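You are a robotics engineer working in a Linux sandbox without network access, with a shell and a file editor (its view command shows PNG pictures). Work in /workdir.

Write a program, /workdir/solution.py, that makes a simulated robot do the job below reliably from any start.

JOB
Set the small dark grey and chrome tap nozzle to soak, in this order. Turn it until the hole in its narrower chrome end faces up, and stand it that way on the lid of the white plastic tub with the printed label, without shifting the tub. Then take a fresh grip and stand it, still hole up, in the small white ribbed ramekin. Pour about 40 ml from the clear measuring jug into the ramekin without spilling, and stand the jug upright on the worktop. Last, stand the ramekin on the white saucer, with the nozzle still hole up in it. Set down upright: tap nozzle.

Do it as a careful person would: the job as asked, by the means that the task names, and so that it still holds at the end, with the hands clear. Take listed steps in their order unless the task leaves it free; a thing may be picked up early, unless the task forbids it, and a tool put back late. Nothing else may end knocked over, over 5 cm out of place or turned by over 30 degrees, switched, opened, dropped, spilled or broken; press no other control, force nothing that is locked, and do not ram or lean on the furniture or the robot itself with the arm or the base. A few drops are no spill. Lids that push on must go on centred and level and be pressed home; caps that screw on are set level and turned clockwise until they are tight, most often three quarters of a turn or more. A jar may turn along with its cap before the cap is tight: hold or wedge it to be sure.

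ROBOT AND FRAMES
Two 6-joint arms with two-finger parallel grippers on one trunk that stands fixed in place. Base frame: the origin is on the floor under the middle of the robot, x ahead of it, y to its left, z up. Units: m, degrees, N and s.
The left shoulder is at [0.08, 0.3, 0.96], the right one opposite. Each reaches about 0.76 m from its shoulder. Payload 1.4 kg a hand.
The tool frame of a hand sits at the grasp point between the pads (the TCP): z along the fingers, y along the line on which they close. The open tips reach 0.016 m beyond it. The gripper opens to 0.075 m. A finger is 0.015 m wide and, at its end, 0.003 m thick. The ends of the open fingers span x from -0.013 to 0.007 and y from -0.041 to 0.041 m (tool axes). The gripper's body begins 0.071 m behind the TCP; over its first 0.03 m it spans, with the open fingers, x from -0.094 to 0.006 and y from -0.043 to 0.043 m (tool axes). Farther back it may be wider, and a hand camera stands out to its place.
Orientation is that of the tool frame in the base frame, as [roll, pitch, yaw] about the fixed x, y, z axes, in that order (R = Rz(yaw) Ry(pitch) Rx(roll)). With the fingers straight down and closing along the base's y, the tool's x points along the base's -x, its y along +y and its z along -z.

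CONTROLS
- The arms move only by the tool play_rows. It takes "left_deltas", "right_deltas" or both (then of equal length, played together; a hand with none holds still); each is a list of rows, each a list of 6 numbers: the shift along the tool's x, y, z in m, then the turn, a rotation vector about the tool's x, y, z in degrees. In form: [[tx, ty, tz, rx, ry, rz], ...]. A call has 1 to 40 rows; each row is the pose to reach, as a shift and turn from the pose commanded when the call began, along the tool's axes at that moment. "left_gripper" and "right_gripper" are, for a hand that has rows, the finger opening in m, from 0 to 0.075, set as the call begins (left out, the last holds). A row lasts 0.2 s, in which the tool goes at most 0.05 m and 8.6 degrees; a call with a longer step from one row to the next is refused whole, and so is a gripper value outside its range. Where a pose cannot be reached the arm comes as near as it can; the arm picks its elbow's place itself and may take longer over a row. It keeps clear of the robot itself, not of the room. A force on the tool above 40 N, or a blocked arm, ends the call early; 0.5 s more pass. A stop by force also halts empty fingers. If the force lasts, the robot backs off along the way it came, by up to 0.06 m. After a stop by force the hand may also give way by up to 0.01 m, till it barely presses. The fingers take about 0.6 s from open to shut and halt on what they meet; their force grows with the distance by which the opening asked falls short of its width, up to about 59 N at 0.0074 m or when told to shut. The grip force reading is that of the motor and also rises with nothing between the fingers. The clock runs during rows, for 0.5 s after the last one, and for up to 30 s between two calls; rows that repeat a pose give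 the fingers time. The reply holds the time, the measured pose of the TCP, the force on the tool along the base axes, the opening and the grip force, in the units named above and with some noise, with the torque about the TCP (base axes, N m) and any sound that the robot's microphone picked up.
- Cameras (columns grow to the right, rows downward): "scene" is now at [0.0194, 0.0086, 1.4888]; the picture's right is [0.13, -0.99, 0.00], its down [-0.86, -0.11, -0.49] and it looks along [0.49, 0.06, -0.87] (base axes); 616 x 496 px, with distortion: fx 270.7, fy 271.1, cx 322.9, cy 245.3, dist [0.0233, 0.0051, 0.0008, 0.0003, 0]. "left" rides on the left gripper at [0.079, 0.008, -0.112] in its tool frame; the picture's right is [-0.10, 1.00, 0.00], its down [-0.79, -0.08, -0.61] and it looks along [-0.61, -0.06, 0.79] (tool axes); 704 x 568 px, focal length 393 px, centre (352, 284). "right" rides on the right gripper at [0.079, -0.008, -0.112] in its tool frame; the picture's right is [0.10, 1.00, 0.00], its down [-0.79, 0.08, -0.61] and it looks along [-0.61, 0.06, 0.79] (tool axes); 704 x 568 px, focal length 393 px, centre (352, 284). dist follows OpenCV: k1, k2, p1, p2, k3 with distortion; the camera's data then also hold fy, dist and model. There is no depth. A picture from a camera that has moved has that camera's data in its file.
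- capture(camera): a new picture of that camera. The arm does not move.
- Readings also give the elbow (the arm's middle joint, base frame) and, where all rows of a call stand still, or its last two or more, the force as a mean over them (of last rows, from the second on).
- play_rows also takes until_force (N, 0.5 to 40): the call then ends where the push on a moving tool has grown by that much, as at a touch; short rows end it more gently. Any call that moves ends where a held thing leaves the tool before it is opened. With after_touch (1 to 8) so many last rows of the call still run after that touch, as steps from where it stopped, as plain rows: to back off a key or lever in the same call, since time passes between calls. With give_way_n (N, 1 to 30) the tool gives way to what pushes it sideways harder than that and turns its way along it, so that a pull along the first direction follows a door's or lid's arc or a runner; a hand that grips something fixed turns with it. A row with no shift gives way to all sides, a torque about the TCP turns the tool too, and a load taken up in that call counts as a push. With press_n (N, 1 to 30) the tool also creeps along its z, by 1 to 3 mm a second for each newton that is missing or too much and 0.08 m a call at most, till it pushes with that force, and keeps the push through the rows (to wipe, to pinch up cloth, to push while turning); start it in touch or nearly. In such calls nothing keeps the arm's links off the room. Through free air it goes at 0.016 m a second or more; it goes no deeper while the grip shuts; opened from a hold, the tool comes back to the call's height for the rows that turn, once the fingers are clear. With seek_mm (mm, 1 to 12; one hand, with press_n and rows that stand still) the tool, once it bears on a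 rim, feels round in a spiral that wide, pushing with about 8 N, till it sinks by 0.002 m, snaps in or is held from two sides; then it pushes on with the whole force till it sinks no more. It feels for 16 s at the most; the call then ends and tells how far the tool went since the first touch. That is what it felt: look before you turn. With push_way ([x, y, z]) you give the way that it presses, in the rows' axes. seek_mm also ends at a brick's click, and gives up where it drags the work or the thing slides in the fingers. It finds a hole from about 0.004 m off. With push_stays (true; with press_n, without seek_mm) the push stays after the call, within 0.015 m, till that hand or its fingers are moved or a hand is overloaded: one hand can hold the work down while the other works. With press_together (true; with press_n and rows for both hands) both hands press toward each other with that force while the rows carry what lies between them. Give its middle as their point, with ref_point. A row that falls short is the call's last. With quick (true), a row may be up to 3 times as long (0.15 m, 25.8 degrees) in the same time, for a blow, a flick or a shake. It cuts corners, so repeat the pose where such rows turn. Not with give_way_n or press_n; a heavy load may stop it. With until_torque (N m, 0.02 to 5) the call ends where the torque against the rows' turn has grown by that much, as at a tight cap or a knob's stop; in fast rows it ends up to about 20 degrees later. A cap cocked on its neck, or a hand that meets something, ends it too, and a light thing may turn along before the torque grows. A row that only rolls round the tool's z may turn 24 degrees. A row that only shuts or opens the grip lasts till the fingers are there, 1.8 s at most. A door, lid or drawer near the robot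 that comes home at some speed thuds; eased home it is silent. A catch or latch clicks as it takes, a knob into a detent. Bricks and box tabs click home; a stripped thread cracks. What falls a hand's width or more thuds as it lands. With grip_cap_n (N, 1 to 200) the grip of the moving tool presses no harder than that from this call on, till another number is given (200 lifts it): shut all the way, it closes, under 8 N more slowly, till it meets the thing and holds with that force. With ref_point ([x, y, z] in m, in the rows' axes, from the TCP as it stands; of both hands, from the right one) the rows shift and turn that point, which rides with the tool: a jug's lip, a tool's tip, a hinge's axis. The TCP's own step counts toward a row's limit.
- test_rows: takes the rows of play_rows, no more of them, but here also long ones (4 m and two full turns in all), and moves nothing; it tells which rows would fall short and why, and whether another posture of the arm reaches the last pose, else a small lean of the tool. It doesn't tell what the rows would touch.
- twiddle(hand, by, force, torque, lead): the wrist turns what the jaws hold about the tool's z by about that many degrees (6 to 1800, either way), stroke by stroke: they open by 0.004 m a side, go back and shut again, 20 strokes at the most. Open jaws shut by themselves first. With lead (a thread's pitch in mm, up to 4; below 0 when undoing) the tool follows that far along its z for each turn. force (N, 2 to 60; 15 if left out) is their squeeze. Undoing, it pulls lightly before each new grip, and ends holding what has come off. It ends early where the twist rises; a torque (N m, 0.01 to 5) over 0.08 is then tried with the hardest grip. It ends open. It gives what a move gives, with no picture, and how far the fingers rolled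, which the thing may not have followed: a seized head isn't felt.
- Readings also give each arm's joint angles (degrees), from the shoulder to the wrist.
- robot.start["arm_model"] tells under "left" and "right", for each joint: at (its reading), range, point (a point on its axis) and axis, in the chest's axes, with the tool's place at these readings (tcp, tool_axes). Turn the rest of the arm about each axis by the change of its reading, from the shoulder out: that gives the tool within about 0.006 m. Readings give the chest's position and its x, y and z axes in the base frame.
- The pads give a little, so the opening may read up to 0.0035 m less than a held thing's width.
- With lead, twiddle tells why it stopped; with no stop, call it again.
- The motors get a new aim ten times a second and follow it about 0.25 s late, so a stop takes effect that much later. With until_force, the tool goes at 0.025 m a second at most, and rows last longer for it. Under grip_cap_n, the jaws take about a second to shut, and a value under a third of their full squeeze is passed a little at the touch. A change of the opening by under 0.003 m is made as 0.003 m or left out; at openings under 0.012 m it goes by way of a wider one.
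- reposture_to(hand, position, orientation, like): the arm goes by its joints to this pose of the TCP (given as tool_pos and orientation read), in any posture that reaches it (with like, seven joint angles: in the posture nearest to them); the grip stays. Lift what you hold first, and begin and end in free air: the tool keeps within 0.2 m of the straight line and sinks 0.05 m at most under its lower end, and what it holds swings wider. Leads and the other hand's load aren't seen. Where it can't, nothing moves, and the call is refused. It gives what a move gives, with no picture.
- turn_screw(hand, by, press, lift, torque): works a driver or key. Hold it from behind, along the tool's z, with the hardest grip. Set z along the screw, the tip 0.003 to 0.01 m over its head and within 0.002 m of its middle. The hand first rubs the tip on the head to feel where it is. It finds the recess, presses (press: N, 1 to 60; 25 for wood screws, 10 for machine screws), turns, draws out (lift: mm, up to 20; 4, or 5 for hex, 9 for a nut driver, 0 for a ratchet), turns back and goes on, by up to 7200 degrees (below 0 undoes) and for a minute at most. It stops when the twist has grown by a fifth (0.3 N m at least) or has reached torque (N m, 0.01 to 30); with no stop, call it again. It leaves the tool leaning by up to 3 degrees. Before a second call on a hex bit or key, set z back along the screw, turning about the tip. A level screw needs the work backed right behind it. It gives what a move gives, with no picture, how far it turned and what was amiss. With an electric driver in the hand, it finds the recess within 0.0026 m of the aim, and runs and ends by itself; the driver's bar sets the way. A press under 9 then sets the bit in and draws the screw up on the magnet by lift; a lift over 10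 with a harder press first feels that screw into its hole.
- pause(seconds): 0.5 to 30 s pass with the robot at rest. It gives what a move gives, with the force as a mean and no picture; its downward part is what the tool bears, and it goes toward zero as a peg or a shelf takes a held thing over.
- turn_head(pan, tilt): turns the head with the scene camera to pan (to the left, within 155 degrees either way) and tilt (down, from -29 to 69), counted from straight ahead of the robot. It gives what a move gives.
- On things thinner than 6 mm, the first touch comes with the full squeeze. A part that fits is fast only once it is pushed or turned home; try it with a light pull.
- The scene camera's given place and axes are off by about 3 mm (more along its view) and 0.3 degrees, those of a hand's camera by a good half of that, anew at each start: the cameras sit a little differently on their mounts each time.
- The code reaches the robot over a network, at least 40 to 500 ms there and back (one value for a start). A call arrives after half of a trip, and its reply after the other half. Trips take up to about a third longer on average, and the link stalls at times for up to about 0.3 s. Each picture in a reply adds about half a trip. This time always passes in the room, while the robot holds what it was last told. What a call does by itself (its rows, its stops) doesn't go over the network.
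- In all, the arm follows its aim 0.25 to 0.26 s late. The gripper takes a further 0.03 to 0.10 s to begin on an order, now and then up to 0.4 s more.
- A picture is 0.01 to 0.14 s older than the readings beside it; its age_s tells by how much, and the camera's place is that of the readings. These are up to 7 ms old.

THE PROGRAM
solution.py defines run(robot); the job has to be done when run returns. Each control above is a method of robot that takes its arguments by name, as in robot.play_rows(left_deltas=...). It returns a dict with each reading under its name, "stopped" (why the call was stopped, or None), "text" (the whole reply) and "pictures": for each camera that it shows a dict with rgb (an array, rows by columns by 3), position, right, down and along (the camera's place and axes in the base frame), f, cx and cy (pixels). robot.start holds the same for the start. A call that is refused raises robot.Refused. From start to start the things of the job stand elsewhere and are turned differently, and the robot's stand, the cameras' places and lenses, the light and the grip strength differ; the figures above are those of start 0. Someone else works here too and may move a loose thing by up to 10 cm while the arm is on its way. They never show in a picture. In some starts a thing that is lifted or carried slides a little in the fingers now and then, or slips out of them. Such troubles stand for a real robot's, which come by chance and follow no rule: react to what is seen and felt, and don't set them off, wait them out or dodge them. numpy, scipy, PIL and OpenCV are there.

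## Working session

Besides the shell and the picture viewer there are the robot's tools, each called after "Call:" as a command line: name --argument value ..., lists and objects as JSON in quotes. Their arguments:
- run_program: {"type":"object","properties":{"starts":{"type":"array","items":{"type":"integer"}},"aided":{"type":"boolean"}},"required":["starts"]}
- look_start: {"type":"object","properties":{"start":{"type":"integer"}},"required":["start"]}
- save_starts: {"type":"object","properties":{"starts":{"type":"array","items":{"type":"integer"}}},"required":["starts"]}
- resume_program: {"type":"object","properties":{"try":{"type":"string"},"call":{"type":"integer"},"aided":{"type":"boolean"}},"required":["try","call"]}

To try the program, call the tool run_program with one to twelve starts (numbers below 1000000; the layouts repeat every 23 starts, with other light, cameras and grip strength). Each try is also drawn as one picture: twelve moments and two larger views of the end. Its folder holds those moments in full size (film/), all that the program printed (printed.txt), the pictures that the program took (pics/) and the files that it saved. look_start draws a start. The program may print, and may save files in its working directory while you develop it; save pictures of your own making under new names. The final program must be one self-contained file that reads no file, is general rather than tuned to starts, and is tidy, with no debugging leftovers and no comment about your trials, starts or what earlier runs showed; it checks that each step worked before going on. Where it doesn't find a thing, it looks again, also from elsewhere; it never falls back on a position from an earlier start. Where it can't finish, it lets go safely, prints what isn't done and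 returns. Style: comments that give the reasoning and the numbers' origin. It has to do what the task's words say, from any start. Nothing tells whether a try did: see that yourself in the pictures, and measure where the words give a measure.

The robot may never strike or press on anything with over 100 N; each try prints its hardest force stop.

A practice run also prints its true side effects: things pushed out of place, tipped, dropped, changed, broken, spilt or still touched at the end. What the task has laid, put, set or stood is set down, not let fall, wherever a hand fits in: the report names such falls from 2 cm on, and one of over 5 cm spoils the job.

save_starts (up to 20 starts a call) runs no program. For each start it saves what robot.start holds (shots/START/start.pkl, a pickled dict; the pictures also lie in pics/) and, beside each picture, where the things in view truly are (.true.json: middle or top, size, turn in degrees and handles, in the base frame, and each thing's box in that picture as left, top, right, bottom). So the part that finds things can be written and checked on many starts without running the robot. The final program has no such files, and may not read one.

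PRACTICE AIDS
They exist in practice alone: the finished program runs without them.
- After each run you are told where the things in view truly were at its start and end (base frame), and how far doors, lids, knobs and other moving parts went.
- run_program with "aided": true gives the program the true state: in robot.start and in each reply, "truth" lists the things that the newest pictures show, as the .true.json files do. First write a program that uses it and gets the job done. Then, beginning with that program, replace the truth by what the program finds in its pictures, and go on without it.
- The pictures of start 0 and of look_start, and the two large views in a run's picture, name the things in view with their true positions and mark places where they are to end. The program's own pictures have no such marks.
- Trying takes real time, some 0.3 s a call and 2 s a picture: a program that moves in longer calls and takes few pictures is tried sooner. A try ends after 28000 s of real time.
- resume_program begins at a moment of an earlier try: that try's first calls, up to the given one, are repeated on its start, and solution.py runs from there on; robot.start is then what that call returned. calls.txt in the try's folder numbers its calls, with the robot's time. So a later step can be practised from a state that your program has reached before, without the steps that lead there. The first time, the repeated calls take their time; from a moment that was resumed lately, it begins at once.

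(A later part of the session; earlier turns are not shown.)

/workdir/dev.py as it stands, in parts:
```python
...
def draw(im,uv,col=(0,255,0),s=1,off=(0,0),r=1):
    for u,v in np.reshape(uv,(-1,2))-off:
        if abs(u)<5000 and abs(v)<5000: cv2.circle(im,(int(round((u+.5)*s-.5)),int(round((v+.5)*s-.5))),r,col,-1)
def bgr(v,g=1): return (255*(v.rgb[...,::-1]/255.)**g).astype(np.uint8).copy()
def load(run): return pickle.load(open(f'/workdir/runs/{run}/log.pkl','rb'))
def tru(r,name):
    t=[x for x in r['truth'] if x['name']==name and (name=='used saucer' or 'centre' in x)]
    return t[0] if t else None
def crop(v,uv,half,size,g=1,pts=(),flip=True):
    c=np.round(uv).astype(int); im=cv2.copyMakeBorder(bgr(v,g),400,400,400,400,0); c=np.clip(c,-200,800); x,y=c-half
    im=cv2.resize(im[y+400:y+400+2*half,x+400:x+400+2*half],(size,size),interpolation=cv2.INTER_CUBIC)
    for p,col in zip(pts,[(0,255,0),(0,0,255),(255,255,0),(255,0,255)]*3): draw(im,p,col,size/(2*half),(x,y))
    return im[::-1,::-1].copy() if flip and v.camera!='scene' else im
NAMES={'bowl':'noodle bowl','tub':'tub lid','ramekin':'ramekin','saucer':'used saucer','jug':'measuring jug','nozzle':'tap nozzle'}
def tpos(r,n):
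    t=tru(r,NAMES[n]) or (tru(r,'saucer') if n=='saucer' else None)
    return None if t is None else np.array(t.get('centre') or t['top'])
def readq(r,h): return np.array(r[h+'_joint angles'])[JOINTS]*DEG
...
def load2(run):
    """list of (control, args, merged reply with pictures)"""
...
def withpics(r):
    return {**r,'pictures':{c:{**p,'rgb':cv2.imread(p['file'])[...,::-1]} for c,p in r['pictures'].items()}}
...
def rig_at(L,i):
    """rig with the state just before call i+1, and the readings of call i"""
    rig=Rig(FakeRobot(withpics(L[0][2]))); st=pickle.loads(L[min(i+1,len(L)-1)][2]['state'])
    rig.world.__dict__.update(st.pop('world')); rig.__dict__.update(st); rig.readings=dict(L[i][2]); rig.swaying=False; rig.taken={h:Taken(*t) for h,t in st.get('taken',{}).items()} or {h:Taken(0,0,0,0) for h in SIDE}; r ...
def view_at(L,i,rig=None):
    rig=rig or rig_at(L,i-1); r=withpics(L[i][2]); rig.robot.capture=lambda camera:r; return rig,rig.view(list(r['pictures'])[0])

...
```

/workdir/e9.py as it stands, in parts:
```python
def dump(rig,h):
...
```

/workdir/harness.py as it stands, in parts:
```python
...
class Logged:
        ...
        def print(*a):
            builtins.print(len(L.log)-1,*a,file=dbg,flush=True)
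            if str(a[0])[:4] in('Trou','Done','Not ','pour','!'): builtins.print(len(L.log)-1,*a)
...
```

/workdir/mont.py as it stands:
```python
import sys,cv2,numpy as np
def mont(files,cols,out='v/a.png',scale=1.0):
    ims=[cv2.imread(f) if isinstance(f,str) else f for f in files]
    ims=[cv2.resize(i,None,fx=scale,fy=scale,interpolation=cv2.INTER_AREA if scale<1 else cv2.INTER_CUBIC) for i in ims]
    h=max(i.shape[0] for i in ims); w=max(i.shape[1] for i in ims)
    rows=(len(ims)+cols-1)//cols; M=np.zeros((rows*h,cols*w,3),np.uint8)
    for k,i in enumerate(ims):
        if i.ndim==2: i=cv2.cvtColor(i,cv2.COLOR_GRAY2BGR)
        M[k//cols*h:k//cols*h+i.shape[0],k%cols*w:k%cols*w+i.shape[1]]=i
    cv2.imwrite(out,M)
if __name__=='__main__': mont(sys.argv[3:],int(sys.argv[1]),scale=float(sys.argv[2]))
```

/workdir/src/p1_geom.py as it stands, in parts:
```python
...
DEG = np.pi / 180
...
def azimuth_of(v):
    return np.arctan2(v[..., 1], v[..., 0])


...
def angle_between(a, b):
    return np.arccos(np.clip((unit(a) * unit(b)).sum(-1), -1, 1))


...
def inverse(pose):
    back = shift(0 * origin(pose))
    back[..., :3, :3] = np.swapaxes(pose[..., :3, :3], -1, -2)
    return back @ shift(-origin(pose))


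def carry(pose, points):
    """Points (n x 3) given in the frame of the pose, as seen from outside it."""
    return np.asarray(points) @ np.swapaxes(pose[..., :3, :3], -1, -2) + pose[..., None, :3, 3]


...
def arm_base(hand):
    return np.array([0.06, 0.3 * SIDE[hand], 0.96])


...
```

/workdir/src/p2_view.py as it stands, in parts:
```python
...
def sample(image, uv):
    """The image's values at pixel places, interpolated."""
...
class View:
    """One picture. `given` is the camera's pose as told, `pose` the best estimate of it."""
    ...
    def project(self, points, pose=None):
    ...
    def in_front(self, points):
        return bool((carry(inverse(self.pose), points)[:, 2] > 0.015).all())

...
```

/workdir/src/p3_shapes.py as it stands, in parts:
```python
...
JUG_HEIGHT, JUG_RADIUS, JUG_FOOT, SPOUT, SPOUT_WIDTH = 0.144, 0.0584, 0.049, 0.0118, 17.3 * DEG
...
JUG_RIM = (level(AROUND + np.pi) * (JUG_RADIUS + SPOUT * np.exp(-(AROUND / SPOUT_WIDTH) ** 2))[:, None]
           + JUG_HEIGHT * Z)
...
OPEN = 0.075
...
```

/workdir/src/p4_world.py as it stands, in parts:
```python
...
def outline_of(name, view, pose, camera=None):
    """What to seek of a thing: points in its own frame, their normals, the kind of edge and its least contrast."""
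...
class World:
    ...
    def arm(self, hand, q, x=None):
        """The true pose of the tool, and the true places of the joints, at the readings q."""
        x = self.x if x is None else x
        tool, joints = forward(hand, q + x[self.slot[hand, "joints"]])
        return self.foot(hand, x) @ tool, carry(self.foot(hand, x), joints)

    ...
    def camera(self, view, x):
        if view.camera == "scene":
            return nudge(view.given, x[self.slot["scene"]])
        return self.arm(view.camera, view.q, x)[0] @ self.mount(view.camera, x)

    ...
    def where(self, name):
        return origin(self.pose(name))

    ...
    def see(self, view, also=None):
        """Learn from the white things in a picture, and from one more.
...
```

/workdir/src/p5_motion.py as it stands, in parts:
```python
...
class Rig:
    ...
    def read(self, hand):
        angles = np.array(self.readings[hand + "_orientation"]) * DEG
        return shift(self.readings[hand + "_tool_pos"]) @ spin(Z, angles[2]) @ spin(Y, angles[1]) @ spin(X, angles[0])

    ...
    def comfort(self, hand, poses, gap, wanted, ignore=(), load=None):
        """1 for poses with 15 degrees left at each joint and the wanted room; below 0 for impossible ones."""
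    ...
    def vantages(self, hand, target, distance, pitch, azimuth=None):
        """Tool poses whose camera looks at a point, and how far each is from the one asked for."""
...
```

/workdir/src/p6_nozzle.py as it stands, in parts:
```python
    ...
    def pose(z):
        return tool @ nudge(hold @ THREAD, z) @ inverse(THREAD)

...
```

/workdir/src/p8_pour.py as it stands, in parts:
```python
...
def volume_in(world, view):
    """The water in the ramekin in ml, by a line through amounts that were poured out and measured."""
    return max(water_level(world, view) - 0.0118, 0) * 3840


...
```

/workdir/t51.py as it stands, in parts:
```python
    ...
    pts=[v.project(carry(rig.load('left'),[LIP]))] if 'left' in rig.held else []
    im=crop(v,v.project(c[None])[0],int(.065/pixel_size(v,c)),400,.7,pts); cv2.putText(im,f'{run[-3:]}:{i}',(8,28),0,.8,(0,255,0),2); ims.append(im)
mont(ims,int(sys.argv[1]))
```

```bash
cd /workdir && grep "^7[0-9] \|^8[0-9] " runs/023_start108/dbg.txt | cut -c1-150; python3 - <<'EOF'
from dev import *
L,_=load2('023_start108')
for i in range(70,80): print(i,L[i][0],L[i][1].get('camera'),L[i][2]['left_tool_pos'])
rig=rig_at(L,77); W=rig.world; h='left'
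slot=W.slot[h,'joints']; print(np.sqrt(np.diag(W.covariance)[slot])/DEG)
t=np.mean([W.where(n) for n in ['tub','saucer','ramekin']],0)
for d in (.38,.44,.34):
    p,c=rig.vantages(h,t,d,30*DEG); cf=rig.comfort(h,p,OPEN,.07); print(d,cf.max())
t=W.where('jug')+JUG_HEIGHT*Z
for a in (-15,25,-45,5):
    p,c=rig.vantages(h,t,.22,15*DEG,azimuth_of(t-arm_base(h))+a*DEG); cf=rig.comfort(h,p,OPEN,.07); print(a,cf.max())
print({n:W.where(n) for n in W.floor})
EOF
grep "^2[0-9] \|^3[0-9] \|^4[0-9] \|^5[0-9] " runs/023_start113/dbg.txt | cut -c1-170; grep "^2[2-4][0-9] " runs/023_start109/dbg.txt | cut -c1-200
```

```text
70 nozzle ramekin [0.5101 0.1109 0.858 ] [(1.0, array([ 0.5136,  0.1146, -0.    ])), (0.55, array([ 0.4986,  0.0993, -3.0741]))] nozzle:[0.511, 0.113,
73 nozzle ramekin [0.5101 0.1109 0.858 ] [(1.0, array([ 0.5134,  0.1147, -0.    ])), (0.54, array([ 0.4972,  0.1007, -3.1392]))] nozzle:[0.511, 0.113,
77 Trouble (pour 40 ml into the ramekin and stand the jug up): the left hand can't get a view.
81 nozzle ramekin [0.5125 0.1107 0.858 ] [(1.0, array([ 0.5153,  0.1135, -0.    ])), (0.61, array([ 0.5122,  0.0913, -2.3456]))] nozzle:[0.511, 0.113,
82 Trouble (pour 40 ml into the ramekin and stand the jug up): the left hand can't get a view.
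86 nozzle ramekin [0.5125 0.1107 0.858 ] [(1.0, array([0.5158, 0.1143, 0.    ])), (0.56, array([ 0.4981,  0.1122, -2.4846]))] nozzle:[0.511, 0.113, 0.
87 Trouble (pour 40 ml into the ramekin and stand the jug up): the left hand can't get a view.
70 capture right [0.0842, 0.597, 1.119]
71 play_rows None [0.0842, 0.597, 1.119]
72 pause None [0.0842, 0.597, 1.119]
73 capture right [0.0842, 0.597, 1.119]
74 play_rows None [0.0842, 0.597, 1.119]
75 play_rows None [0.4106, 0.0981, 1.0467]
76 pause None [0.4104, 0.0977, 1.0468]
77 capture left [0.4104, 0.0977, 1.0468]
78 play_rows None [0.3852, 0.1091, 1.0896]
79 play_rows None [0.3849, 0.109, 1.0906]
[0.7943 0.7938 0.9027 0.9992 0.6434 0.8122]
0.38 1.0
0.44 1.0
0.34 1.0
-15 -8.206904590164015
25 -8.288968484067484
-45 -8.206904590164015
5 -8.353625111976474
{'bowl': array([ 0.5549, -0.1995,  0.85  ]), 'saucer': array([0.6777, 0.0015, 0.85  ]), 'tub': array([ 0.4614, -0.0265,  0.85  ]), 'ramekin': array([0.5124, 0.1107, 0.85  ]), 'jug': array([ 0.4585, -0.5211,  0.85  ]), 'nozzle': array([0.516 , 0.1148, 0.858 ])}
23   at [-0.8197 -1.0655 -0.0873] [-0.3024  0.0344 -0.1663] [ 0.5087 -0.374   0.8785] nozzle:[0.505, -0.402, 0.876] y159 t95
24 gap 0.0327 nozzle:[0.505, -0.402, 0.876] y158 t95
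30   hold nozzle [ 0.9195 -0.8633 -0.7907] [-0.3276  0.2225 -1.2485] 0.66
30   hold wide [ 1.9814 -0.6581 -3.3368] [-0.6782 -0.5759 -2.5275] 0.68
30   est [ 0.3813 -0.1831  1.0275] 2.9678247421565533 nozzle:[0.383, -0.182, 1.025] y42 t9
31   confirm tub right {'saucer': True} [ 0.1544 -0.0467]
32 Trouble (stand the nozzle hole up on the tub's lid): the right arm can't reach where it has to.
39    press [ 1.1893 -2.5152  3.0145] 3.6
41 stood [ 0.5098 -0.3765  0.8815] 95.06414710448409 nozzle:[0.503, -0.4, 0.876] y163 t95
48 nozzle bowl [ 0.5014 -0.401   0.857 ] [(0.33, array([ 0.4996, -0.4123, -0.0053])), (0.83, array([ 0.5036, -0.4011, -1.5927]))] nozzle:[0.503, -0.4, 0.876] y163 t95
48 plan 70.0 180.0 12.0 -10.0 0.9013878297992051 1.0
51   confirm nozzle right {'bowl': False, 'nozzle': True} [-0.1041 -0.0059]
55   at [-1.1805 -0.4627 -1.14  ] [-0.1449  0.4777  0.1541] [ 0.5041 -0.3722  0.8785] nozzle:[0.503, -0.4, 0.876] y163 t95
56 gap 0.0321 nozzle:[0.504, -0.401, 0.877] y161 t96
226    press [-0.1409 -0.2515 -0.1796] 0.9
228 stood [ 0.7066 -0.053   0.8558] 0.15232947809418845 ramekin:[0.709, -0.054, 0.879] y169 t0
228    withdraw 4 [8 8 8 8 8] [-5.875  -3.75   -2.0955  1.8257  4.    ]
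229 left ramekin:[0.709, -0.054, 0.879] y169 t0 saucer:[0.709, -0.055, 0.86] y4 t0 nozzle:[0.714, -0.051, 0.893] y-57 t0
232 nozzle saucer [ 0.7068 -0.0528  0.856 ] [(0.19, array([ 0.7359, -0.0391,  0.    ])), (0.22, array([ 0.7512, -0.0197, -0.5433]))] nozzle:[0.714, -0.051, 0.893] y-57 t0
235 nozzle saucer [ 0.7068 -0.0529  0.856 ] [(0.31, array([ 0.7344, -0.0413, -0.0022])), (0.36, array([ 0.7614, -0.0449,  1.4009]))] nozzle:[0.714, -0.051, 0.893] y-57 t0
238 nozzle ramekin [ 0.707  -0.0519  0.864 ] [(0.65, array([ 0.7165, -0.0524,  0.    ])), (0.5, array([ 0.7   , -0.038 , -0.2611]))] nozzle:[0.714, -0.051, 0.893] y-57 t0
241 nozzle ramekin [ 0.707 -0.052  0.864] [(0.65, array([ 0.7111, -0.048 , -0.    ])), (0.6, array([ 0.6885, -0.0388, -0.5681]))] nozzle:[0.714, -0.051, 0.893] y-57 t0
244 nozzle tub [ 0.5315 -0.1296  0.945 ] [(0.35, array([ 0.5648, -0.1234, -0.0053])), (0.0, None)] nozzle:[0.714, -0.051, 0.893] y-57 t0
247 nozzle tub [ 0.5315 -0.1296  0.945 ] [(0.0, None), (0.0, None)] nozzle:[0.714, -0.051, 0.893] y-57 t0
```

```bash
cd /workdir && grep -H "^[0-9]* jug \[" runs/023*/dbg.txt runs/019*/dbg.txt | cut -c6-130; python3 - <<'EOF'
from dev import *
L,_=load2('023_start108')
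i=[k for k,e in enumerate(L) if e[0]=='capture'][0]
rig=rig_at(L,i+1); v=View('scene',withpics(L[i][2])['pictures']['scene']); W=rig.world; v.pose=W.camera(v,W.x)
im=cv2.resize(bgr(v),None,fx=2.4,fy=2.4,interpolation=cv2.INTER_CUBIC); draw(im,v.project(carry(W.pose('jug'),JUG_RIM[::4])),s=2.4); cv2.imwrite('v/a.png',im[150:900])
EOF
```

```text
023_start106/dbg.txt:6 jug [0.5032 0.197  0.6574] 0.8416666666666667 0.6666666666666666 jug:[0.489, 0.195, 0.922] y-165 t0
023_start106/dbg.txt:199 jug [0.4991 0.207  1.9752] 0.8166666666666667 0.4 jug:[0.493, 0.22, 0.922] y114 t0
023_start107/dbg.txt:6 jug [0.4914 0.2398 2.8898] 0.85 1.0 jug:[0.477, 0.241, 0.922] y166 t0
023_start107/dbg.txt:185 jug [0.4927 0.2454 1.6007] 0.9 0.9333333333333333 jug:[0.494, 0.261, 0.922] y91 t0
023_start108/dbg.txt:6 jug [ 0.4585 -0.5211  0.9738] 0.85 0.5333333333333333 jug:[0.479, 0.277, 0.922] y106 t0
023_start109/dbg.txt:6 jug [ 0.5295  0.3061 -1.6047] 0.8833333333333333 0.7333333333333333 jug:[0.531, 0.289, 0.922] y-89 t0
023_start109/dbg.txt:201 jug [ 0.5303  0.3213 -1.5414] 0.8166666666666667 0.6 jug:[0.519, 0.323, 0.922] y164 t0
023_start110/dbg.txt:6 jug [0.4349 0.3407 2.1305] 0.8166666666666667 1.0 jug:[0.431, 0.349, 0.922] y124 t0
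023_start110/dbg.txt:166 jug [0.4355 0.3423 2.1231] 0.85 1.0 jug:[0.429, 0.352, 0.922] y123 t0
023_start111/dbg.txt:6 jug [0.4896 0.2773 0.6173] 0.9083333333333333 0.5333333333333333 jug:[0.5, 0.263, 0.922] y-60 t0
023_start111/dbg.txt:212 jug [0.4891 0.2818 0.6864] 0.975 0.8666666666666667 jug:[0.504, 0.29, 0.922] y43 t0
023_start112/dbg.txt:6 jug [ 0.5136  0.2452 -1.2541] 0.9583333333333334 0.7333333333333333 jug:[0.522, 0.233, 0.922] y-69 t0
023_start112/dbg.txt:195 jug [0.5133 0.2419 0.9926] 0.9916666666666667 1.0 jug:[0.526, 0.254, 0.922] y56 t0
023_start113/dbg.txt:6 jug [0.448  0.1217 1.4705] 0.9083333333333333 1.0 jug:[0.452, 0.139, 0.922] y85 t0
023_start113/dbg.txt:194 jug [0.4513 0.1276 1.4613] 0.9 1.0 jug:[0.453, 0.141, 0.922] y84 t0
023_start114/dbg.txt:6 jug [0.4751 0.2633 2.7807] 0.8666666666666667 1.0 jug:[0.463, 0.276, 0.922] y160 t0
023_start114/dbg.txt:188 jug [0.48   0.2758 1.6425] 1.0 1.0 jug:[0.477, 0.293, 0.922] y93 t0
023_start115/dbg.txt:6 jug [ 0.5103  0.334  -1.4985] 0.8333333333333334 0.4666666666666667 jug:[0.507, 0.323, 0.922] y-115 t0
023_start115/dbg.txt:214 jug [0.5172 0.3376 2.2146] 0.9416666666666667 1.0 jug:[0.506, 0.35, 0.922] y127 t0
023_start116/dbg.txt:6 jug [ 0.4521  0.3141 -1.3257] 0.7916666666666666 0.5333333333333333 jug:[0.458, 0.299, 0.922] y-83 t0
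023_start116/dbg.txt:192 jug [0.4473 0.323  2.6664] 0.8 0.9333333333333333 jug:[0.441, 0.327, 0.922] y157 t0
023_start117/dbg.txt:6 jug [0.4642 0.2849 0.6446] 0.8833333333333333 1.0 jug:[0.478, 0.292, 0.922] y37 t0
019_start100/dbg.txt:6 jug [0.4255 0.3204 1.0017] 0.7333333333333333 1.0 jug:[0.441, 0.333, 0.922] y58 t0
019_start100/dbg.txt:186 jug [0.4258 0.3204 0.9931] 0.7583333333333333 0.8666666666666667 jug:[0.441, 0.333, 0.922] y57 t0
019_start101/dbg.txt:6 jug [0.4174 0.2904 1.9576] 0.7416666666666667 0.26666666666666666 jug:[0.408, 0.275, 0.922] y-126 t0
019_start101/dbg.txt:177 jug [0.4228 0.2986 2.2738] 0.775 0.9333333333333333 jug:[0.41, 0.306, 0.922] y127 t0
019_start102/dbg.txt:6 jug [ 0.4989  0.2272 -2.7193] 0.85 0.8 jug:[0.486, 0.221, 0.922] y-157 t0
019_start102/dbg.txt:182 jug [0.4954 0.236  2.0115] 0.925 0.8 jug:[0.494, 0.25, 0.922] y111 t0
019_start103/dbg.txt:6 jug [ 0.4841  0.2836 -2.8402] 0.8083333333333333 1.0 jug:[0.472, 0.28, 0.922] y-160 t0
019_start103/dbg.txt:178 jug [0.4822 0.2875 1.7337] 0.9083333333333333 1.0 jug:[0.484, 0.303, 0.922] y98 t0
019_start104/dbg.txt:6 jug [ 0.4402  0.2954 -0.9319] 0.8333333333333334 0.4666666666666667 jug:[0.446, 0.282, 0.922] y-68 t0
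019_start104/dbg.txt:181 jug [0.4347 0.2949 0.732 ] 0.9 1.0 jug:[0.446, 0.306, 0.922] y43 t0
019_start105/dbg.txt:6 jug [0.4903 0.3276 2.791 ] 0.9083333333333333 1.0 jug:[0.476, 0.331, 0.922] y161 t0
019_start105/dbg.txt:156 jug [0.4868 0.3266 2.7728] 0.925 1.0 jug:[0.471, 0.331, 0.922] y159 t0
```

View /workdir/v/a.png

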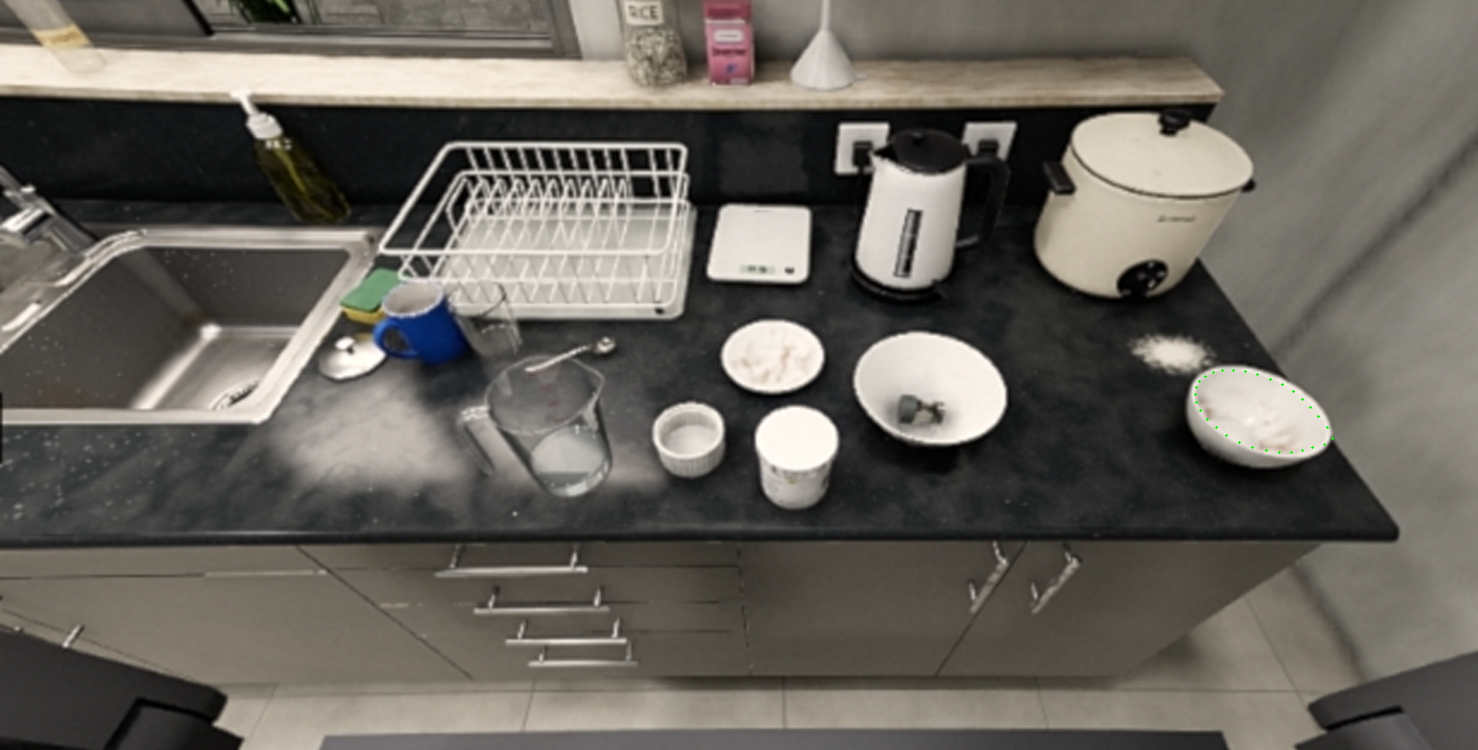

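```bash
cd /workdir && cat > t56.py <<'EOF'
# crops about the true nozzle: t56.py cols half run:idx ...
from dev import *
ims=[]; C={}
for a in sys.argv[3:]:
    run,i=a.split(':'); i=int(i); L=C.setdefault(run,None) or load2(run)[0]; C[run]=L
    rig,v=view_at(L,i); W=rig.world; W.see(v); t=np.array(tru(L[i][2],'tap nozzle')['centre'])
    pts=[]
    if 'right' in rig.held and rig.held['right'][0]=='nozzle':
        r2=rig_at(L,i); pts=[v.project(carry(r.load('right'),outline_of('nozzle',v,r.load('right'))[0])) for r in (rig,r2)]
    im=crop(v,v.project([t])[0],int(sys.argv[2]),380,.7,pts); cv2.putText(im,a[-7:],(4,18),0,.6,(0,255,0),2); ims.append(im)
mont(ims,int(sys.argv[1]))
EOF
python3 t56.py 4 95 023_start109:238 023_start109:241 023_start113:30 023_start117:64 023_start117:67 023_start117:70 023_start117:76 023_start117:79
```

```text
(no output)
```

View /workdir/v/a.png

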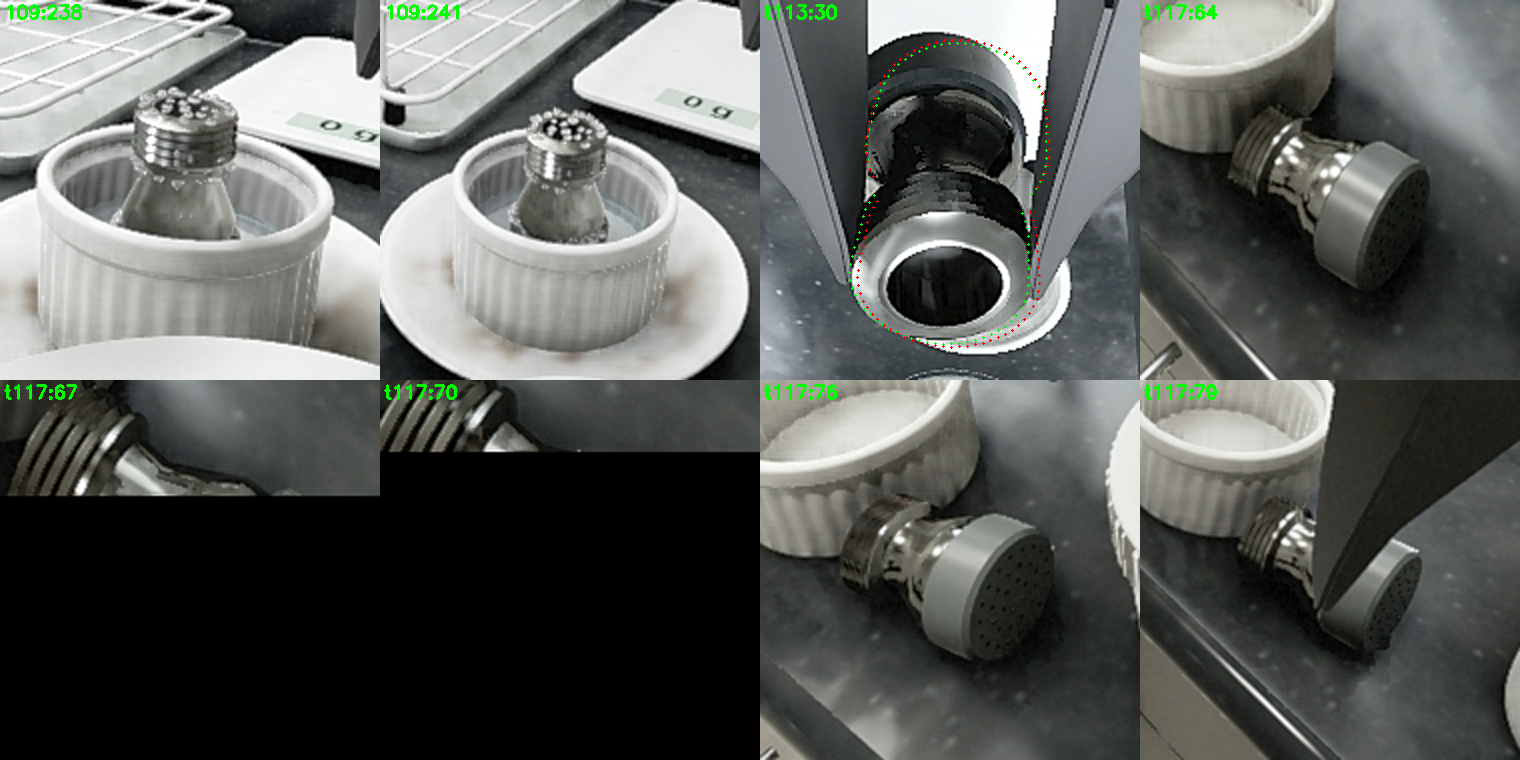

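```bash
cd /workdir && cat > t57.py <<'EOF'
# collect views of the nozzle on the worktop
from dev import *
out=[]; ims=[]
for run,a,b in (('022_start102',34,121),('023_start117',58,136)):
    L,_=load2(run)
    for i in range(a,b):
        if L[i][0]!='capture' or L[i][1]['camera']!='right': continue
        rig,v=view_at(L,i); W=rig.world; W.floor.pop('nozzle',None); W.see(v); t=tru(L[i][2],'tap nozzle')
        off=np.mean([W.where(n)-tpos(L[0][2],n) for n in ('tub','ramekin')],0)*[1,1,0]
        c=np.array(t['centre'])+off; uv=v.project([c]); vis=bool(v.in_front(c[None]) and sample(v.free,uv)[0]>0)
        out.append((run,i,c,vis))
        if vis: im=crop(v,uv[0],70,250,.7); cv2.putText(im,f'{run[-3:]}:{i}',(4,18),0,.6,(0,255,0),2); ims.append(im)
pickle.dump(out,open('wtviews.pkl','wb')); mont(ims,6); print(len(out),len(ims))
EOF
python3 t57.py
```

```text
53 16
```

View /workdir/v/a.png

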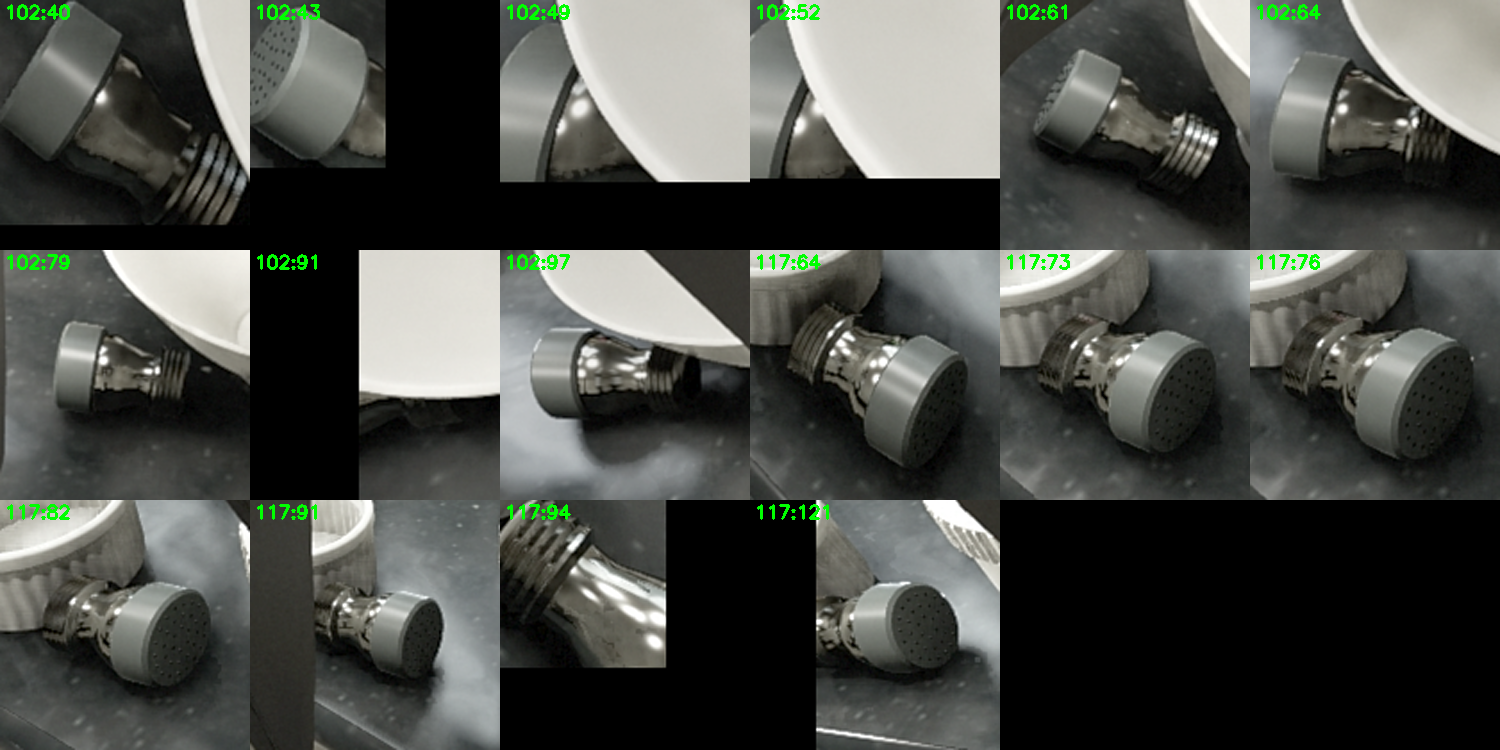

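```bash
cd /workdir && cat > sl2.py <<'EOF'
# sl2.py run a b hand name: true centre in the tool frame and true-vs-estimated tilt
from dev import *
run,a,b,h,name=sys.argv[1],int(sys.argv[2]),int(sys.argv[3]),sys.argv[4],sys.argv[5]
L,_=load2(run); W=None
for i in range(a,b+1):
    n,kw,r=L[i]
    if n!='play_rows' or h+'_deltas' not in kw: continue
    rig=rig_at(L,i); W=W or rig.world; t=tru(r,NAMES[name])
    if not t: continue
    T=W.arm(h,readq(r,h))[0]; s=''
    if h in rig.held:
        E=T@rig.held[h][1]; s=f"est tilt {angle_between(E[:3,2],Z)/DEG:.0f} y{azimuth_of(E[:3,0])/DEG:.0f}"
    print(i,len(kw[h+'_deltas']),round(r['time']),(carry(inverse(T),[t['centre']])[0]*1e3).round().astype(int),'z',t['centre'][2],'t',t['tilt'],'y',t['yaw'],s,r[h+'_finger_gap'],r[h+'_gripper_force'])
EOF
python3 sl2.py 023_start109 122 135 left jug; echo ...; python3 sl2.py 023_start109 176 196 left jug; echo; python3 sl2.py 023_start111 165 202 left jug; echo; python3 sl2.py 023_start115 137 150 left jug; python3 sl2.py 023_start115 195 208 left jug; echo; python3 sl2.py 023_start115 42 55 right nozzle; echo; python3 sl2.py 023_start109 25 37 right nozzle
```

```text
122 2 256 [-11 -80   5] z 0.923 t 0 y 161.0 est tilt 0 y161 0.0095 50.2
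126 14 268 [ -8 -79   7] z 0.937 t 2 y 161.0 est tilt 0 y161 0.0095 50.3
127 40 290 [ -6 -82   9] z 0.938 t 3 y 52.0 est tilt 1 y55 0.0095 50.1
130 21 296 [ -6 -81   8] z 0.961 t 50 y 50.0 est tilt 48 y54 0.0095 49.9
133 3 300 [ -7 -82   8] z 0.964 t 49 y 52.0 est tilt 48 y55 0.0095 50.0
134 1 300 [ -6 -80   8] z 0.966 t 50 y 52.0 est tilt 49 y54 0.0095 50.1
...
176 1 334 [ -6 -80  15] z 0.975 t 71 y 54.0 est tilt 70 y54 0.0089 50.5
178 1 336 [ -5 -80  14] z 0.976 t 71 y 53.0 est tilt 71 y54 0.0089 50.2
180 1 337 [ -5 -79  15] z 0.98 t 73 y 55.0 est tilt 72 y54 0.0089 50.2
182 1 338 [ -5 -79  14] z 0.982 t 73 y 55.0 est tilt 73 y55 0.0089 49.8
184 3 340 [ -6 -81  14] z 0.974 t 69 y 56.0 est tilt 68 y56 0.0089 49.7
187 27 348 [ -1 -83  28] z 0.929 t 4 y 57.0 est tilt 1 y54 0.0081 50.0
188 40 370 [ -1 -78  26] z 0.929 t 5 y 164.0 est tilt 1 y161 0.0081 50.2
189 1 371 [ -1 -78  27] z 0.931 t 5 y 165.0 est tilt 1 y161 0.0081 50.2
190 7 373 [ -1 -78  25] z 0.927 t 4 y 164.0 est tilt 1 y161 0.0081 50.1
191 3 374 [  0 -78  25] z 0.926 t 4 y 165.0 est tilt 1 y161 0.0081 50.6
192 3 376 [ -2 -79  25] z 0.926 t 4 y 165.0 est tilt 1 y161 0.0081 50.1
193 7 378 [ -4 -79  23] z 0.922 t 0 y 164.0 est tilt 2 y162 0.0078 50.3
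194 5 379 [ -5 -79  22] z 0.924 t 1 y 164.0  0.0078 50.2
195 3 380 [ -5 -79  22] z 0.924 t 1 y 164.0  0.0078 50.0
196 2 382 [ -3 -78  23] z 0.922 t 0 y 164.0  0.034 0.2

165 3 341 [-10 -82  10] z 0.977 t 70 y 57.0 est tilt 70 y60 0.0095 52.1
167 1 343 [ -9 -83  10] z 0.98 t 71 y 58.0 est tilt 71 y61 0.0095 51.8
169 1 345 [ -9 -81  10] z 0.982 t 72 y 57.0 est tilt 72 y60 0.0095 52.1
171 1 347 [ -9 -82  10] z 0.982 t 72 y 58.0 est tilt 72 y61 0.0095 52.0
173 3 349 [-11 -82   9] z 0.976 t 67 y 58.0 est tilt 67 y61 0.0095 51.6
176 26 358 [ -5 -82  11] z 0.938 t 1 y 59.0 est tilt 1 y60 0.0095 52.6
177 12 373 [ -1 -80  12] z 0.93 t 4 y 44.0 est tilt 1 y46 0.0095 52.7
178 3 374 [  1 -79  11] z 0.939 t 4 y 44.0 est tilt 1 y46 0.0095 51.7
179 7 376 [  0 -79  11] z 0.938 t 4 y 44.0 est tilt 0 y46 0.0095 51.9
180 7 378 [  4 -78  14] z 0.925 t 4 y 44.0 est tilt 0 y46 0.0095 51.8
181 3 380 [  3 -80  14] z 0.926 t 4 y 44.0 est tilt 1 y46 0.0095 51.5
182 3 381 [  4 -79  14] z 0.925 t 4 y 44.0 est tilt 1 y46 0.0095 52.2
183 7 384 [  2 -79  12] z 0.925 t 3 y 43.0 est tilt 2 y46 0.0095 52.0
184 7 386 [  3 -80  13] z 0.924 t 2 y 43.0 est tilt 1 y46 0.0095 52.2
185 3 390 [  5 -79  14] z 0.923 t 1 y 44.0 est tilt 0 y46 0.0095 52.8
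186 1 391 [  5 -80  13] z 0.926 t 1 y 43.0 est tilt 1 y46 0.0095 52.4
187 3 392 [  5 -80  14] z 0.928 t 1 y 44.0 est tilt 1 y46 0.0095 52.0
188 10 395 [  4 -80  13] z 0.923 t 1 y 44.0 est tilt 0 y47 0.0095 51.7
189 1 396 [  4 -79  14] z 0.923 t 1 y 43.0 est tilt 0 y46 0.0095 51.8
190 7 398 [  4 -78  12] z 0.923 t 1 y 43.0 est tilt 1 y46 0.0095 52.2
191 7 400 [  4 -80  13] z 0.923 t 1 y 43.0 est tilt 0 y46 0.0095 52.4
192 3 404 [  5 -79  14] z 0.925 t 2 y 43.0 est tilt 1 y46 0.0095 52.0
193 1 405 [  5 -79  13] z 0.931 t 0 y 44.0 est tilt 0 y47 0.0095 51.6
194 10 408 [  4 -78  12] z 0.923 t 0 y 44.0 est tilt 0 y46 0.0095 51.8
195 7 410 [  4 -79  12] z 0.923 t 1 y 43.0 est tilt 1 y46 0.0095 52.1
196 7 412 [  4 -79  11] z 0.923 t 0 y 43.0 est tilt 1 y46 0.0095 51.9
197 3 416 [  6 -79  12] z 0.924 t 2 y 43.0 est tilt 1 y46 0.0095 52.4
198 1 417 [  4 -81  13] z 0.932 t 1 y 43.0 est tilt 0 y47 0.0095 51.6
199 10 419 [  4 -78  11] z 0.923 t 0 y 43.0 est tilt 0 y46 0.0095 51.7
200 7 422 [  3 -79  11] z 0.923 t 0 y 43.0 est tilt 1 y46 0.0095 52.2
201 5 424 [  3 -79  11] z 0.923 t 0 y 43.0  0.0095 52.0
202 1 424 [  5 -79  11] z 0.922 t 0 y 43.0  0.0095 52.1

137 2 282 [ -8 -76   3] z 0.923 t 1 y 129.0 est tilt 0 y129 0.0095 59.3
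141 17 296 [ -5 -77   3] z 0.938 t 1 y 129.0 est tilt 0 y129 0.0095 59.3
142 38 316 [ 13 -83   7] z 0.926 t 3 y 27.0 est tilt 0 y30 0.0095 58.8
145 21 323 [  9 -83   6] z 0.951 t 49 y 24.0 est tilt 48 y30 0.0095 59.0
148 7 327 [  9 -83   6] z 0.962 t 48 y 26.0 est tilt 48 y30 0.0095 58.5
149 1 328 [  9 -82   5] z 0.964 t 49 y 26.0 est tilt 49 y30 0.0095 59.3
195 1 356 [  8 -81   5] z 0.981 t 71 y 23.0 est tilt 72 y31 0.0095 59.1
197 3 358 [  7 -81   5] z 0.981 t 72 y 22.0 est tilt 72 y30 0.0095 59.6
199 5 360 [  6 -83   6] z 0.97 t 67 y 23.0 est tilt 67 y30 0.0095 59.1
202 28 368 [ 15 -85  11] z 0.935 t 2 y 28.0 est tilt 1 y30 0.0095 59.3
203 38 390 [ 13 -74   9] z 0.937 t 2 y 127.0 est tilt 0 y129 0.0095 58.4
204 1 391 [ 13 -74   8] z 0.939 t 2 y 127.0 est tilt 0 y129 0.0095 58.9
205 7 393 [ 13 -76   8] z 0.928 t 2 y 127.0 est tilt 0 y129 0.0095 59.2
206 5 394 [ 12 -74   8] z 0.925 t 3 y 127.0 est tilt 2 y130 0.0095 58.7
207 7 396 [ 12 -75   8] z 0.924 t 2 y 127.0  0.0095 58.7
208 11 399 [ 11 -75   7] z 0.924 t 2 y 127.0  0.0095 59.0

42 2 87 [-17   0  18] z 0.877 t 95 y 152.0 est tilt 96 y78 0.0315 35.1
43 7 90 [-16  -1  36] z 0.888 t 77 y -167.0 est tilt 96 y93 0.0312 34.3
44 40 99 [-14   0  35] z 1.008 t 14 y -85.0 est tilt 29 y-49 0.0305 34.7
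45 15 102 [-14   1  36] z 1.017 t 20 y -73.0 est tilt 1 y-39 0.0305 35.4
50 5 108 [-15   1  36] z 0.988 t 20 y -73.0 est tilt 1 y-39 0.0305 35.0
51 5 110 [-14   1  36] z 0.979 t 21 y -73.0 est tilt 0 y-39 0.0305 34.8
52 7 112 [-14   0  35] z 0.979 t 22 y -74.0 est tilt 2 y-39 0.0305 34.5
53 5 114 [-15   1  35] z 0.979 t 21 y -73.0  0.0305 34.6
54 3 115 [-15   0  35] z 0.979 t 22 y -73.0  0.0305 34.8
55 2 116 [-9 -1 55] z 0.974 t 0 y -72.0  0.0475 0.1

25 2 54 [-14  -4  15] z 0.876 t 95 y 161.0 est tilt 96 y84 0.0316 39.0
26 8 56 [-14  -4  17] z 0.908 t 95 y 161.0 est tilt 95 y86 0.0316 37.9
27 40 65 [-15  -1  25] z 1.043 t 21 y -87.0 est tilt 24 y-64 0.0311 36.1
28 14 68 [-20  -1  28] z 1.017 t 4 y -81.0 est tilt 1 y-57 0.0308 34.8
33 5 74 [-20   0  28] z 0.994 t 0 y -81.0 est tilt 1 y-57 0.0308 34.9
34 9 77 [-19  -1  27] z 0.979 t 1 y -81.0 est tilt 1 y-57 0.0308 34.6
35 7 79 [-18   0  28] z 0.984 t 1 y -80.0 est tilt 0 y-56 0.0308 34.6
36 9 82 [-19  -1  27] z 0.974 t 1 y -81.0 est tilt 1 y-57 0.0308 34.9
37 5 83 [-18   0  28] z 0.974 t 0 y -81.0  0.0308 34.7
```

```bash
cd /workdir && for s in 106 107 109 110 111 112 113 114 115 116; do echo "== $s"; grep "hold jug\|hold wide\| dry \| tilt .* ml\|halt\| end jug\|volume" runs/023_start$s/dbg.txt | awk '{ if ($0~/tilt .* ml/) printf "%s(%s°:%s) ",$1,$4,$5; else if ($0~/halt/) printf "| halt %.0f ",$3; else if ($0~/volume/) printf "V%.0f ",$3; else if ($0~/end jug/) {$1="";printf "%s ",$0} else if ($0~/dry/) {sub(/.*true-est/,"dry"); printf "%s\n",$0} }'; echo; done
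```

```text
== 106
dry [-1. -2. -0.] tilt 49 est 48.5
174(71.0°:12.3) 176(71.4°:18.0) 178(71.7°:25.7) 180(71.7°:31.5) 182(71.7°:38.2) | halt 41  end jug true-est [-1. -2. 0.] tilt 67 est 66.7 V43 V36 
== 107
dry [-0. -0. -0.] tilt 49 est 48.2
169(69.0°:41.1) | halt 51  end jug true-est [-0. -1. 1.] tilt 65 est 64.1 V53 V52 
== 109
dry [-2. -1. -2.] tilt 49 est 48.2
181(72.0°:10.4) 183(72.8°:26.7) | halt 38  end jug true-est [ 5. -0. -2.] tilt 69 est 68.1 V40 
== 110
dry [ 1.  1. -1.] tilt 49 est 48.2
148(68.0°:14.2) 150(68.4°:32.4) | halt 40  end jug true-est [ 1. -1. 1.] tilt 64 est 63.9 V40 V37 
== 111
dry [ 1. -1. -1.] tilt 48 est 48.3
166(70.0°:5.6) 168(71.0°:12.3) 170(71.9°:25.7) 172(71.9°:36.3) | halt 45  end jug true-est [ 0. -2. 2.] tilt 67 est 66.7 V46 V49 
== 112
dry [-1.  1. -0.] tilt 50 est 48.7
171(68.0°:2.7) 173(69.0°:20.9) 175(69.0°:27.6) 177(69.0°:33.4) 179(69.0°:37.2) | halt 44  end jug true-est [-2. -3. 1.] tilt 65 est 64.1 V42 V39 
== 113
dry [ 1.  1. -2.] tilt 49 est 48.5
176(70.0°:7.5) 178(71.0°:39.2) | halt 49  end jug true-est [ 0. -1. -1.] tilt 67 est 66.2 V49 V46 
== 114
dry [ 1.  0. -0.] tilt 49 est 48.1
166(69.0°:13.2) 168(69.3°:26.7) 170(69.3°:32.4) 172(69.3°:39.2) | halt 44  end jug true-est [ 1. -1. 1.] tilt 65 est 64.3 V45 V50 
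== 115
dry [ 2.  0. -3.] tilt 48 est 48.3
194(71.0°:0.8) 196(72.0°:12.3) 198(72.0°:26.7) | halt 38  end jug true-est [ 1. -1. -2.] tilt 67 est 67.2 V37 V36 
== 116
dry [-0. -1. -1.] tilt 48 est 48.2
167(70.0°:0.8) 169(71.0°:13.2) 171(71.1°:25.7) 173(71.1°:31.5) 175(71.1°:36.3) | halt 45  end jug true-est [-1. -2. -0.] tilt 66 est 66.2 V44 V45 
```

```bash
cd /workdir && cat > t58.py <<'EOF'
# pour steps: time, true tilt, water response, lip fit against truth
from dev import *
DEBUG=False
import dev
for s in sys.argv[1:]:
    run=glob.glob(f'runs/*_start{s}')[-1][5:]; L,_=load2(run); txt=open(f'runs/{run}/dbg.txt').read().split('\n')
    a=[int(l.split()[0]) for l in txt if ' dry ' in l][0]; b=[int(l.split()[0]) for l in txt if ' end jug' in l][0]
    print('==',run)
    for i in range(b-14,b+1):
        if L[i][0]!='capture': continue
        rig,v=view_at(L,i); W=rig.world; W.see(v,'nozzle'); vol=volume_in(W,v); t=tru(L[i][2],'measuring jug')
        print(i,round(L[i][2]['time'],1),'true',t['tilt'],'est',round(angle_between(rig.load('left')[:3,2],Z)/DEG,2),'V',round(vol),np.array(v.debug).round(3))
EOF
python3 t58.py 107 113 110; cat t42.py
```

```text
== 023_start107
159 316.2 true 65 est 63.84 V 0 [12.     0.017 30.    31.     0.005]
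161 317.9 true 66 est 65.06 V 0 [13.25   0.012 32.    31.     0.003]
163 320.3 true 67 est 65.88 V 0 [12.25   0.015 30.    31.     0.005]
165 322.1 true 68 est 67.09 V 0 [16.75   0.014 36.    31.     0.011]
167 324.1 true 69 est 68.06 V 0 [18.25   0.024 38.    31.     0.014]
169 326.1 true 70 est 68.89 V 41 [22.5    0.037 37.    31.     0.019]
172 329.6 true 65 est 64.08 V 51 [25.     0.037 37.    32.     0.015]
== 023_start113
168 370.4 true 67 est 65.98 V 0 [38.     0.008 21.    31.     0.006]
170 372.4 true 68 est 67.31 V 0 [12.75   0.013 31.    31.     0.005]
172 374.2 true 69 est 67.98 V 0 [12.75   0.02  31.    31.     0.006]
174 376.2 true 70 est 69.09 V 0 [14.5    0.026 33.    31.     0.007]
176 378.5 true 71 est 70.06 V 7 [13.75   0.034 32.    31.     0.03 ]
178 380.8 true 72 est 70.8 V 39 [22.     0.042 38.    30.     0.027]
181 384.8 true 67 est 66.17 V 49 [24.5    0.051 38.    31.     0.025]
== 023_start110
140 278.2 true 64 est 63.96 V 0 [15.     0.007 32.    30.     0.003]
142 279.9 true 66 est 65.35 V 0 [12.     0.009 28.    30.     0.003]
144 281.9 true 67 est 66.07 V 0 [12.     0.011 28.    30.     0.005]
146 283.6 true 67 est 66.87 V 0 [12.     0.029 28.    30.     0.006]
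148 285.2 true 68 est 68.02 V 14 [15.5    0.032 32.    30.     0.01 ]
150 286.9 true 69 est 68.35 V 32 [20.25   0.051 35.    28.     0.01 ]
153 290.4 true 64 est 63.86 V 40 [22.25   0.066 38.    28.     0.008]
import numpy as np
rng=np.random.default_rng(0)
def sim(step0,gain,extra,goal,low):
    on=rng.uniform(60,70); k=rng.uniform(.035,.075); slope=rng.uniform(12,18); rtt=rng.uniform(.05,.65); cpu=rng.uniform(.2,.6); seen=rng.uniform(5,14)
    S=dict(t=0.,th=56.,V=0.)
    def adv(T,th=None,dur=.2,delay=.25):
        a=S['th']; n=int(T/.02)
        for i in range(n):
            if th is not None: S['th']=a+(th-a)*np.clip((i*.02-delay)/dur,0,1)
            S['V']+=k*max((S['th']-on)*slope-S['V'],0)**1.5*.02
        S['t']+=n*.02
    tilt=56;V=0;t0=0;n=0;flow=0;tops=-1
    while V<low:
      tops+=1; rise=0; first=True
      while V+gain*rise<goal:
        st=np.clip((40+extra-V-(flow/.05)**(2/3))/15,0,step0); adv(cpu+rtt/2)
        if st>.3: tilt+=st
        if st>.3 or first: adv(.7+.4*first,tilt+rng.normal(0,.2),.2+.4*first)
        else: adv(.5)
        first=False
        t=S['t']; adv(max(rtt-.07,0)); m=S['V']+rng.normal(0,1.5) if S['V']>seen else 0; adv(rtt+.07)
        rise=max(m-V,0)*(1 if V else .6); flow=rise/(t-t0); t0=t; V=m; n+=1
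      adv(cpu+rtt/2); adv(2,tilt-6,.6); V=S['V']+rng.normal(0,.7); t0=S['t']
    return S['V'],n,tops
for a in [(.9,.9,5,40,0.1),(.9,.9,5,40,35),(.9,.9,5,39,35),(.9,.9,3,39,34),(1.2,.9,3,39,34),(.9,1,5,39,34)]:
    r=np.array([sim(*a) for _ in range(400)]); print(a,np.percentile(r[:,0],[0,2,16,50,84,98,100]).round(1),r[:,1:].mean(0).round(2))
```

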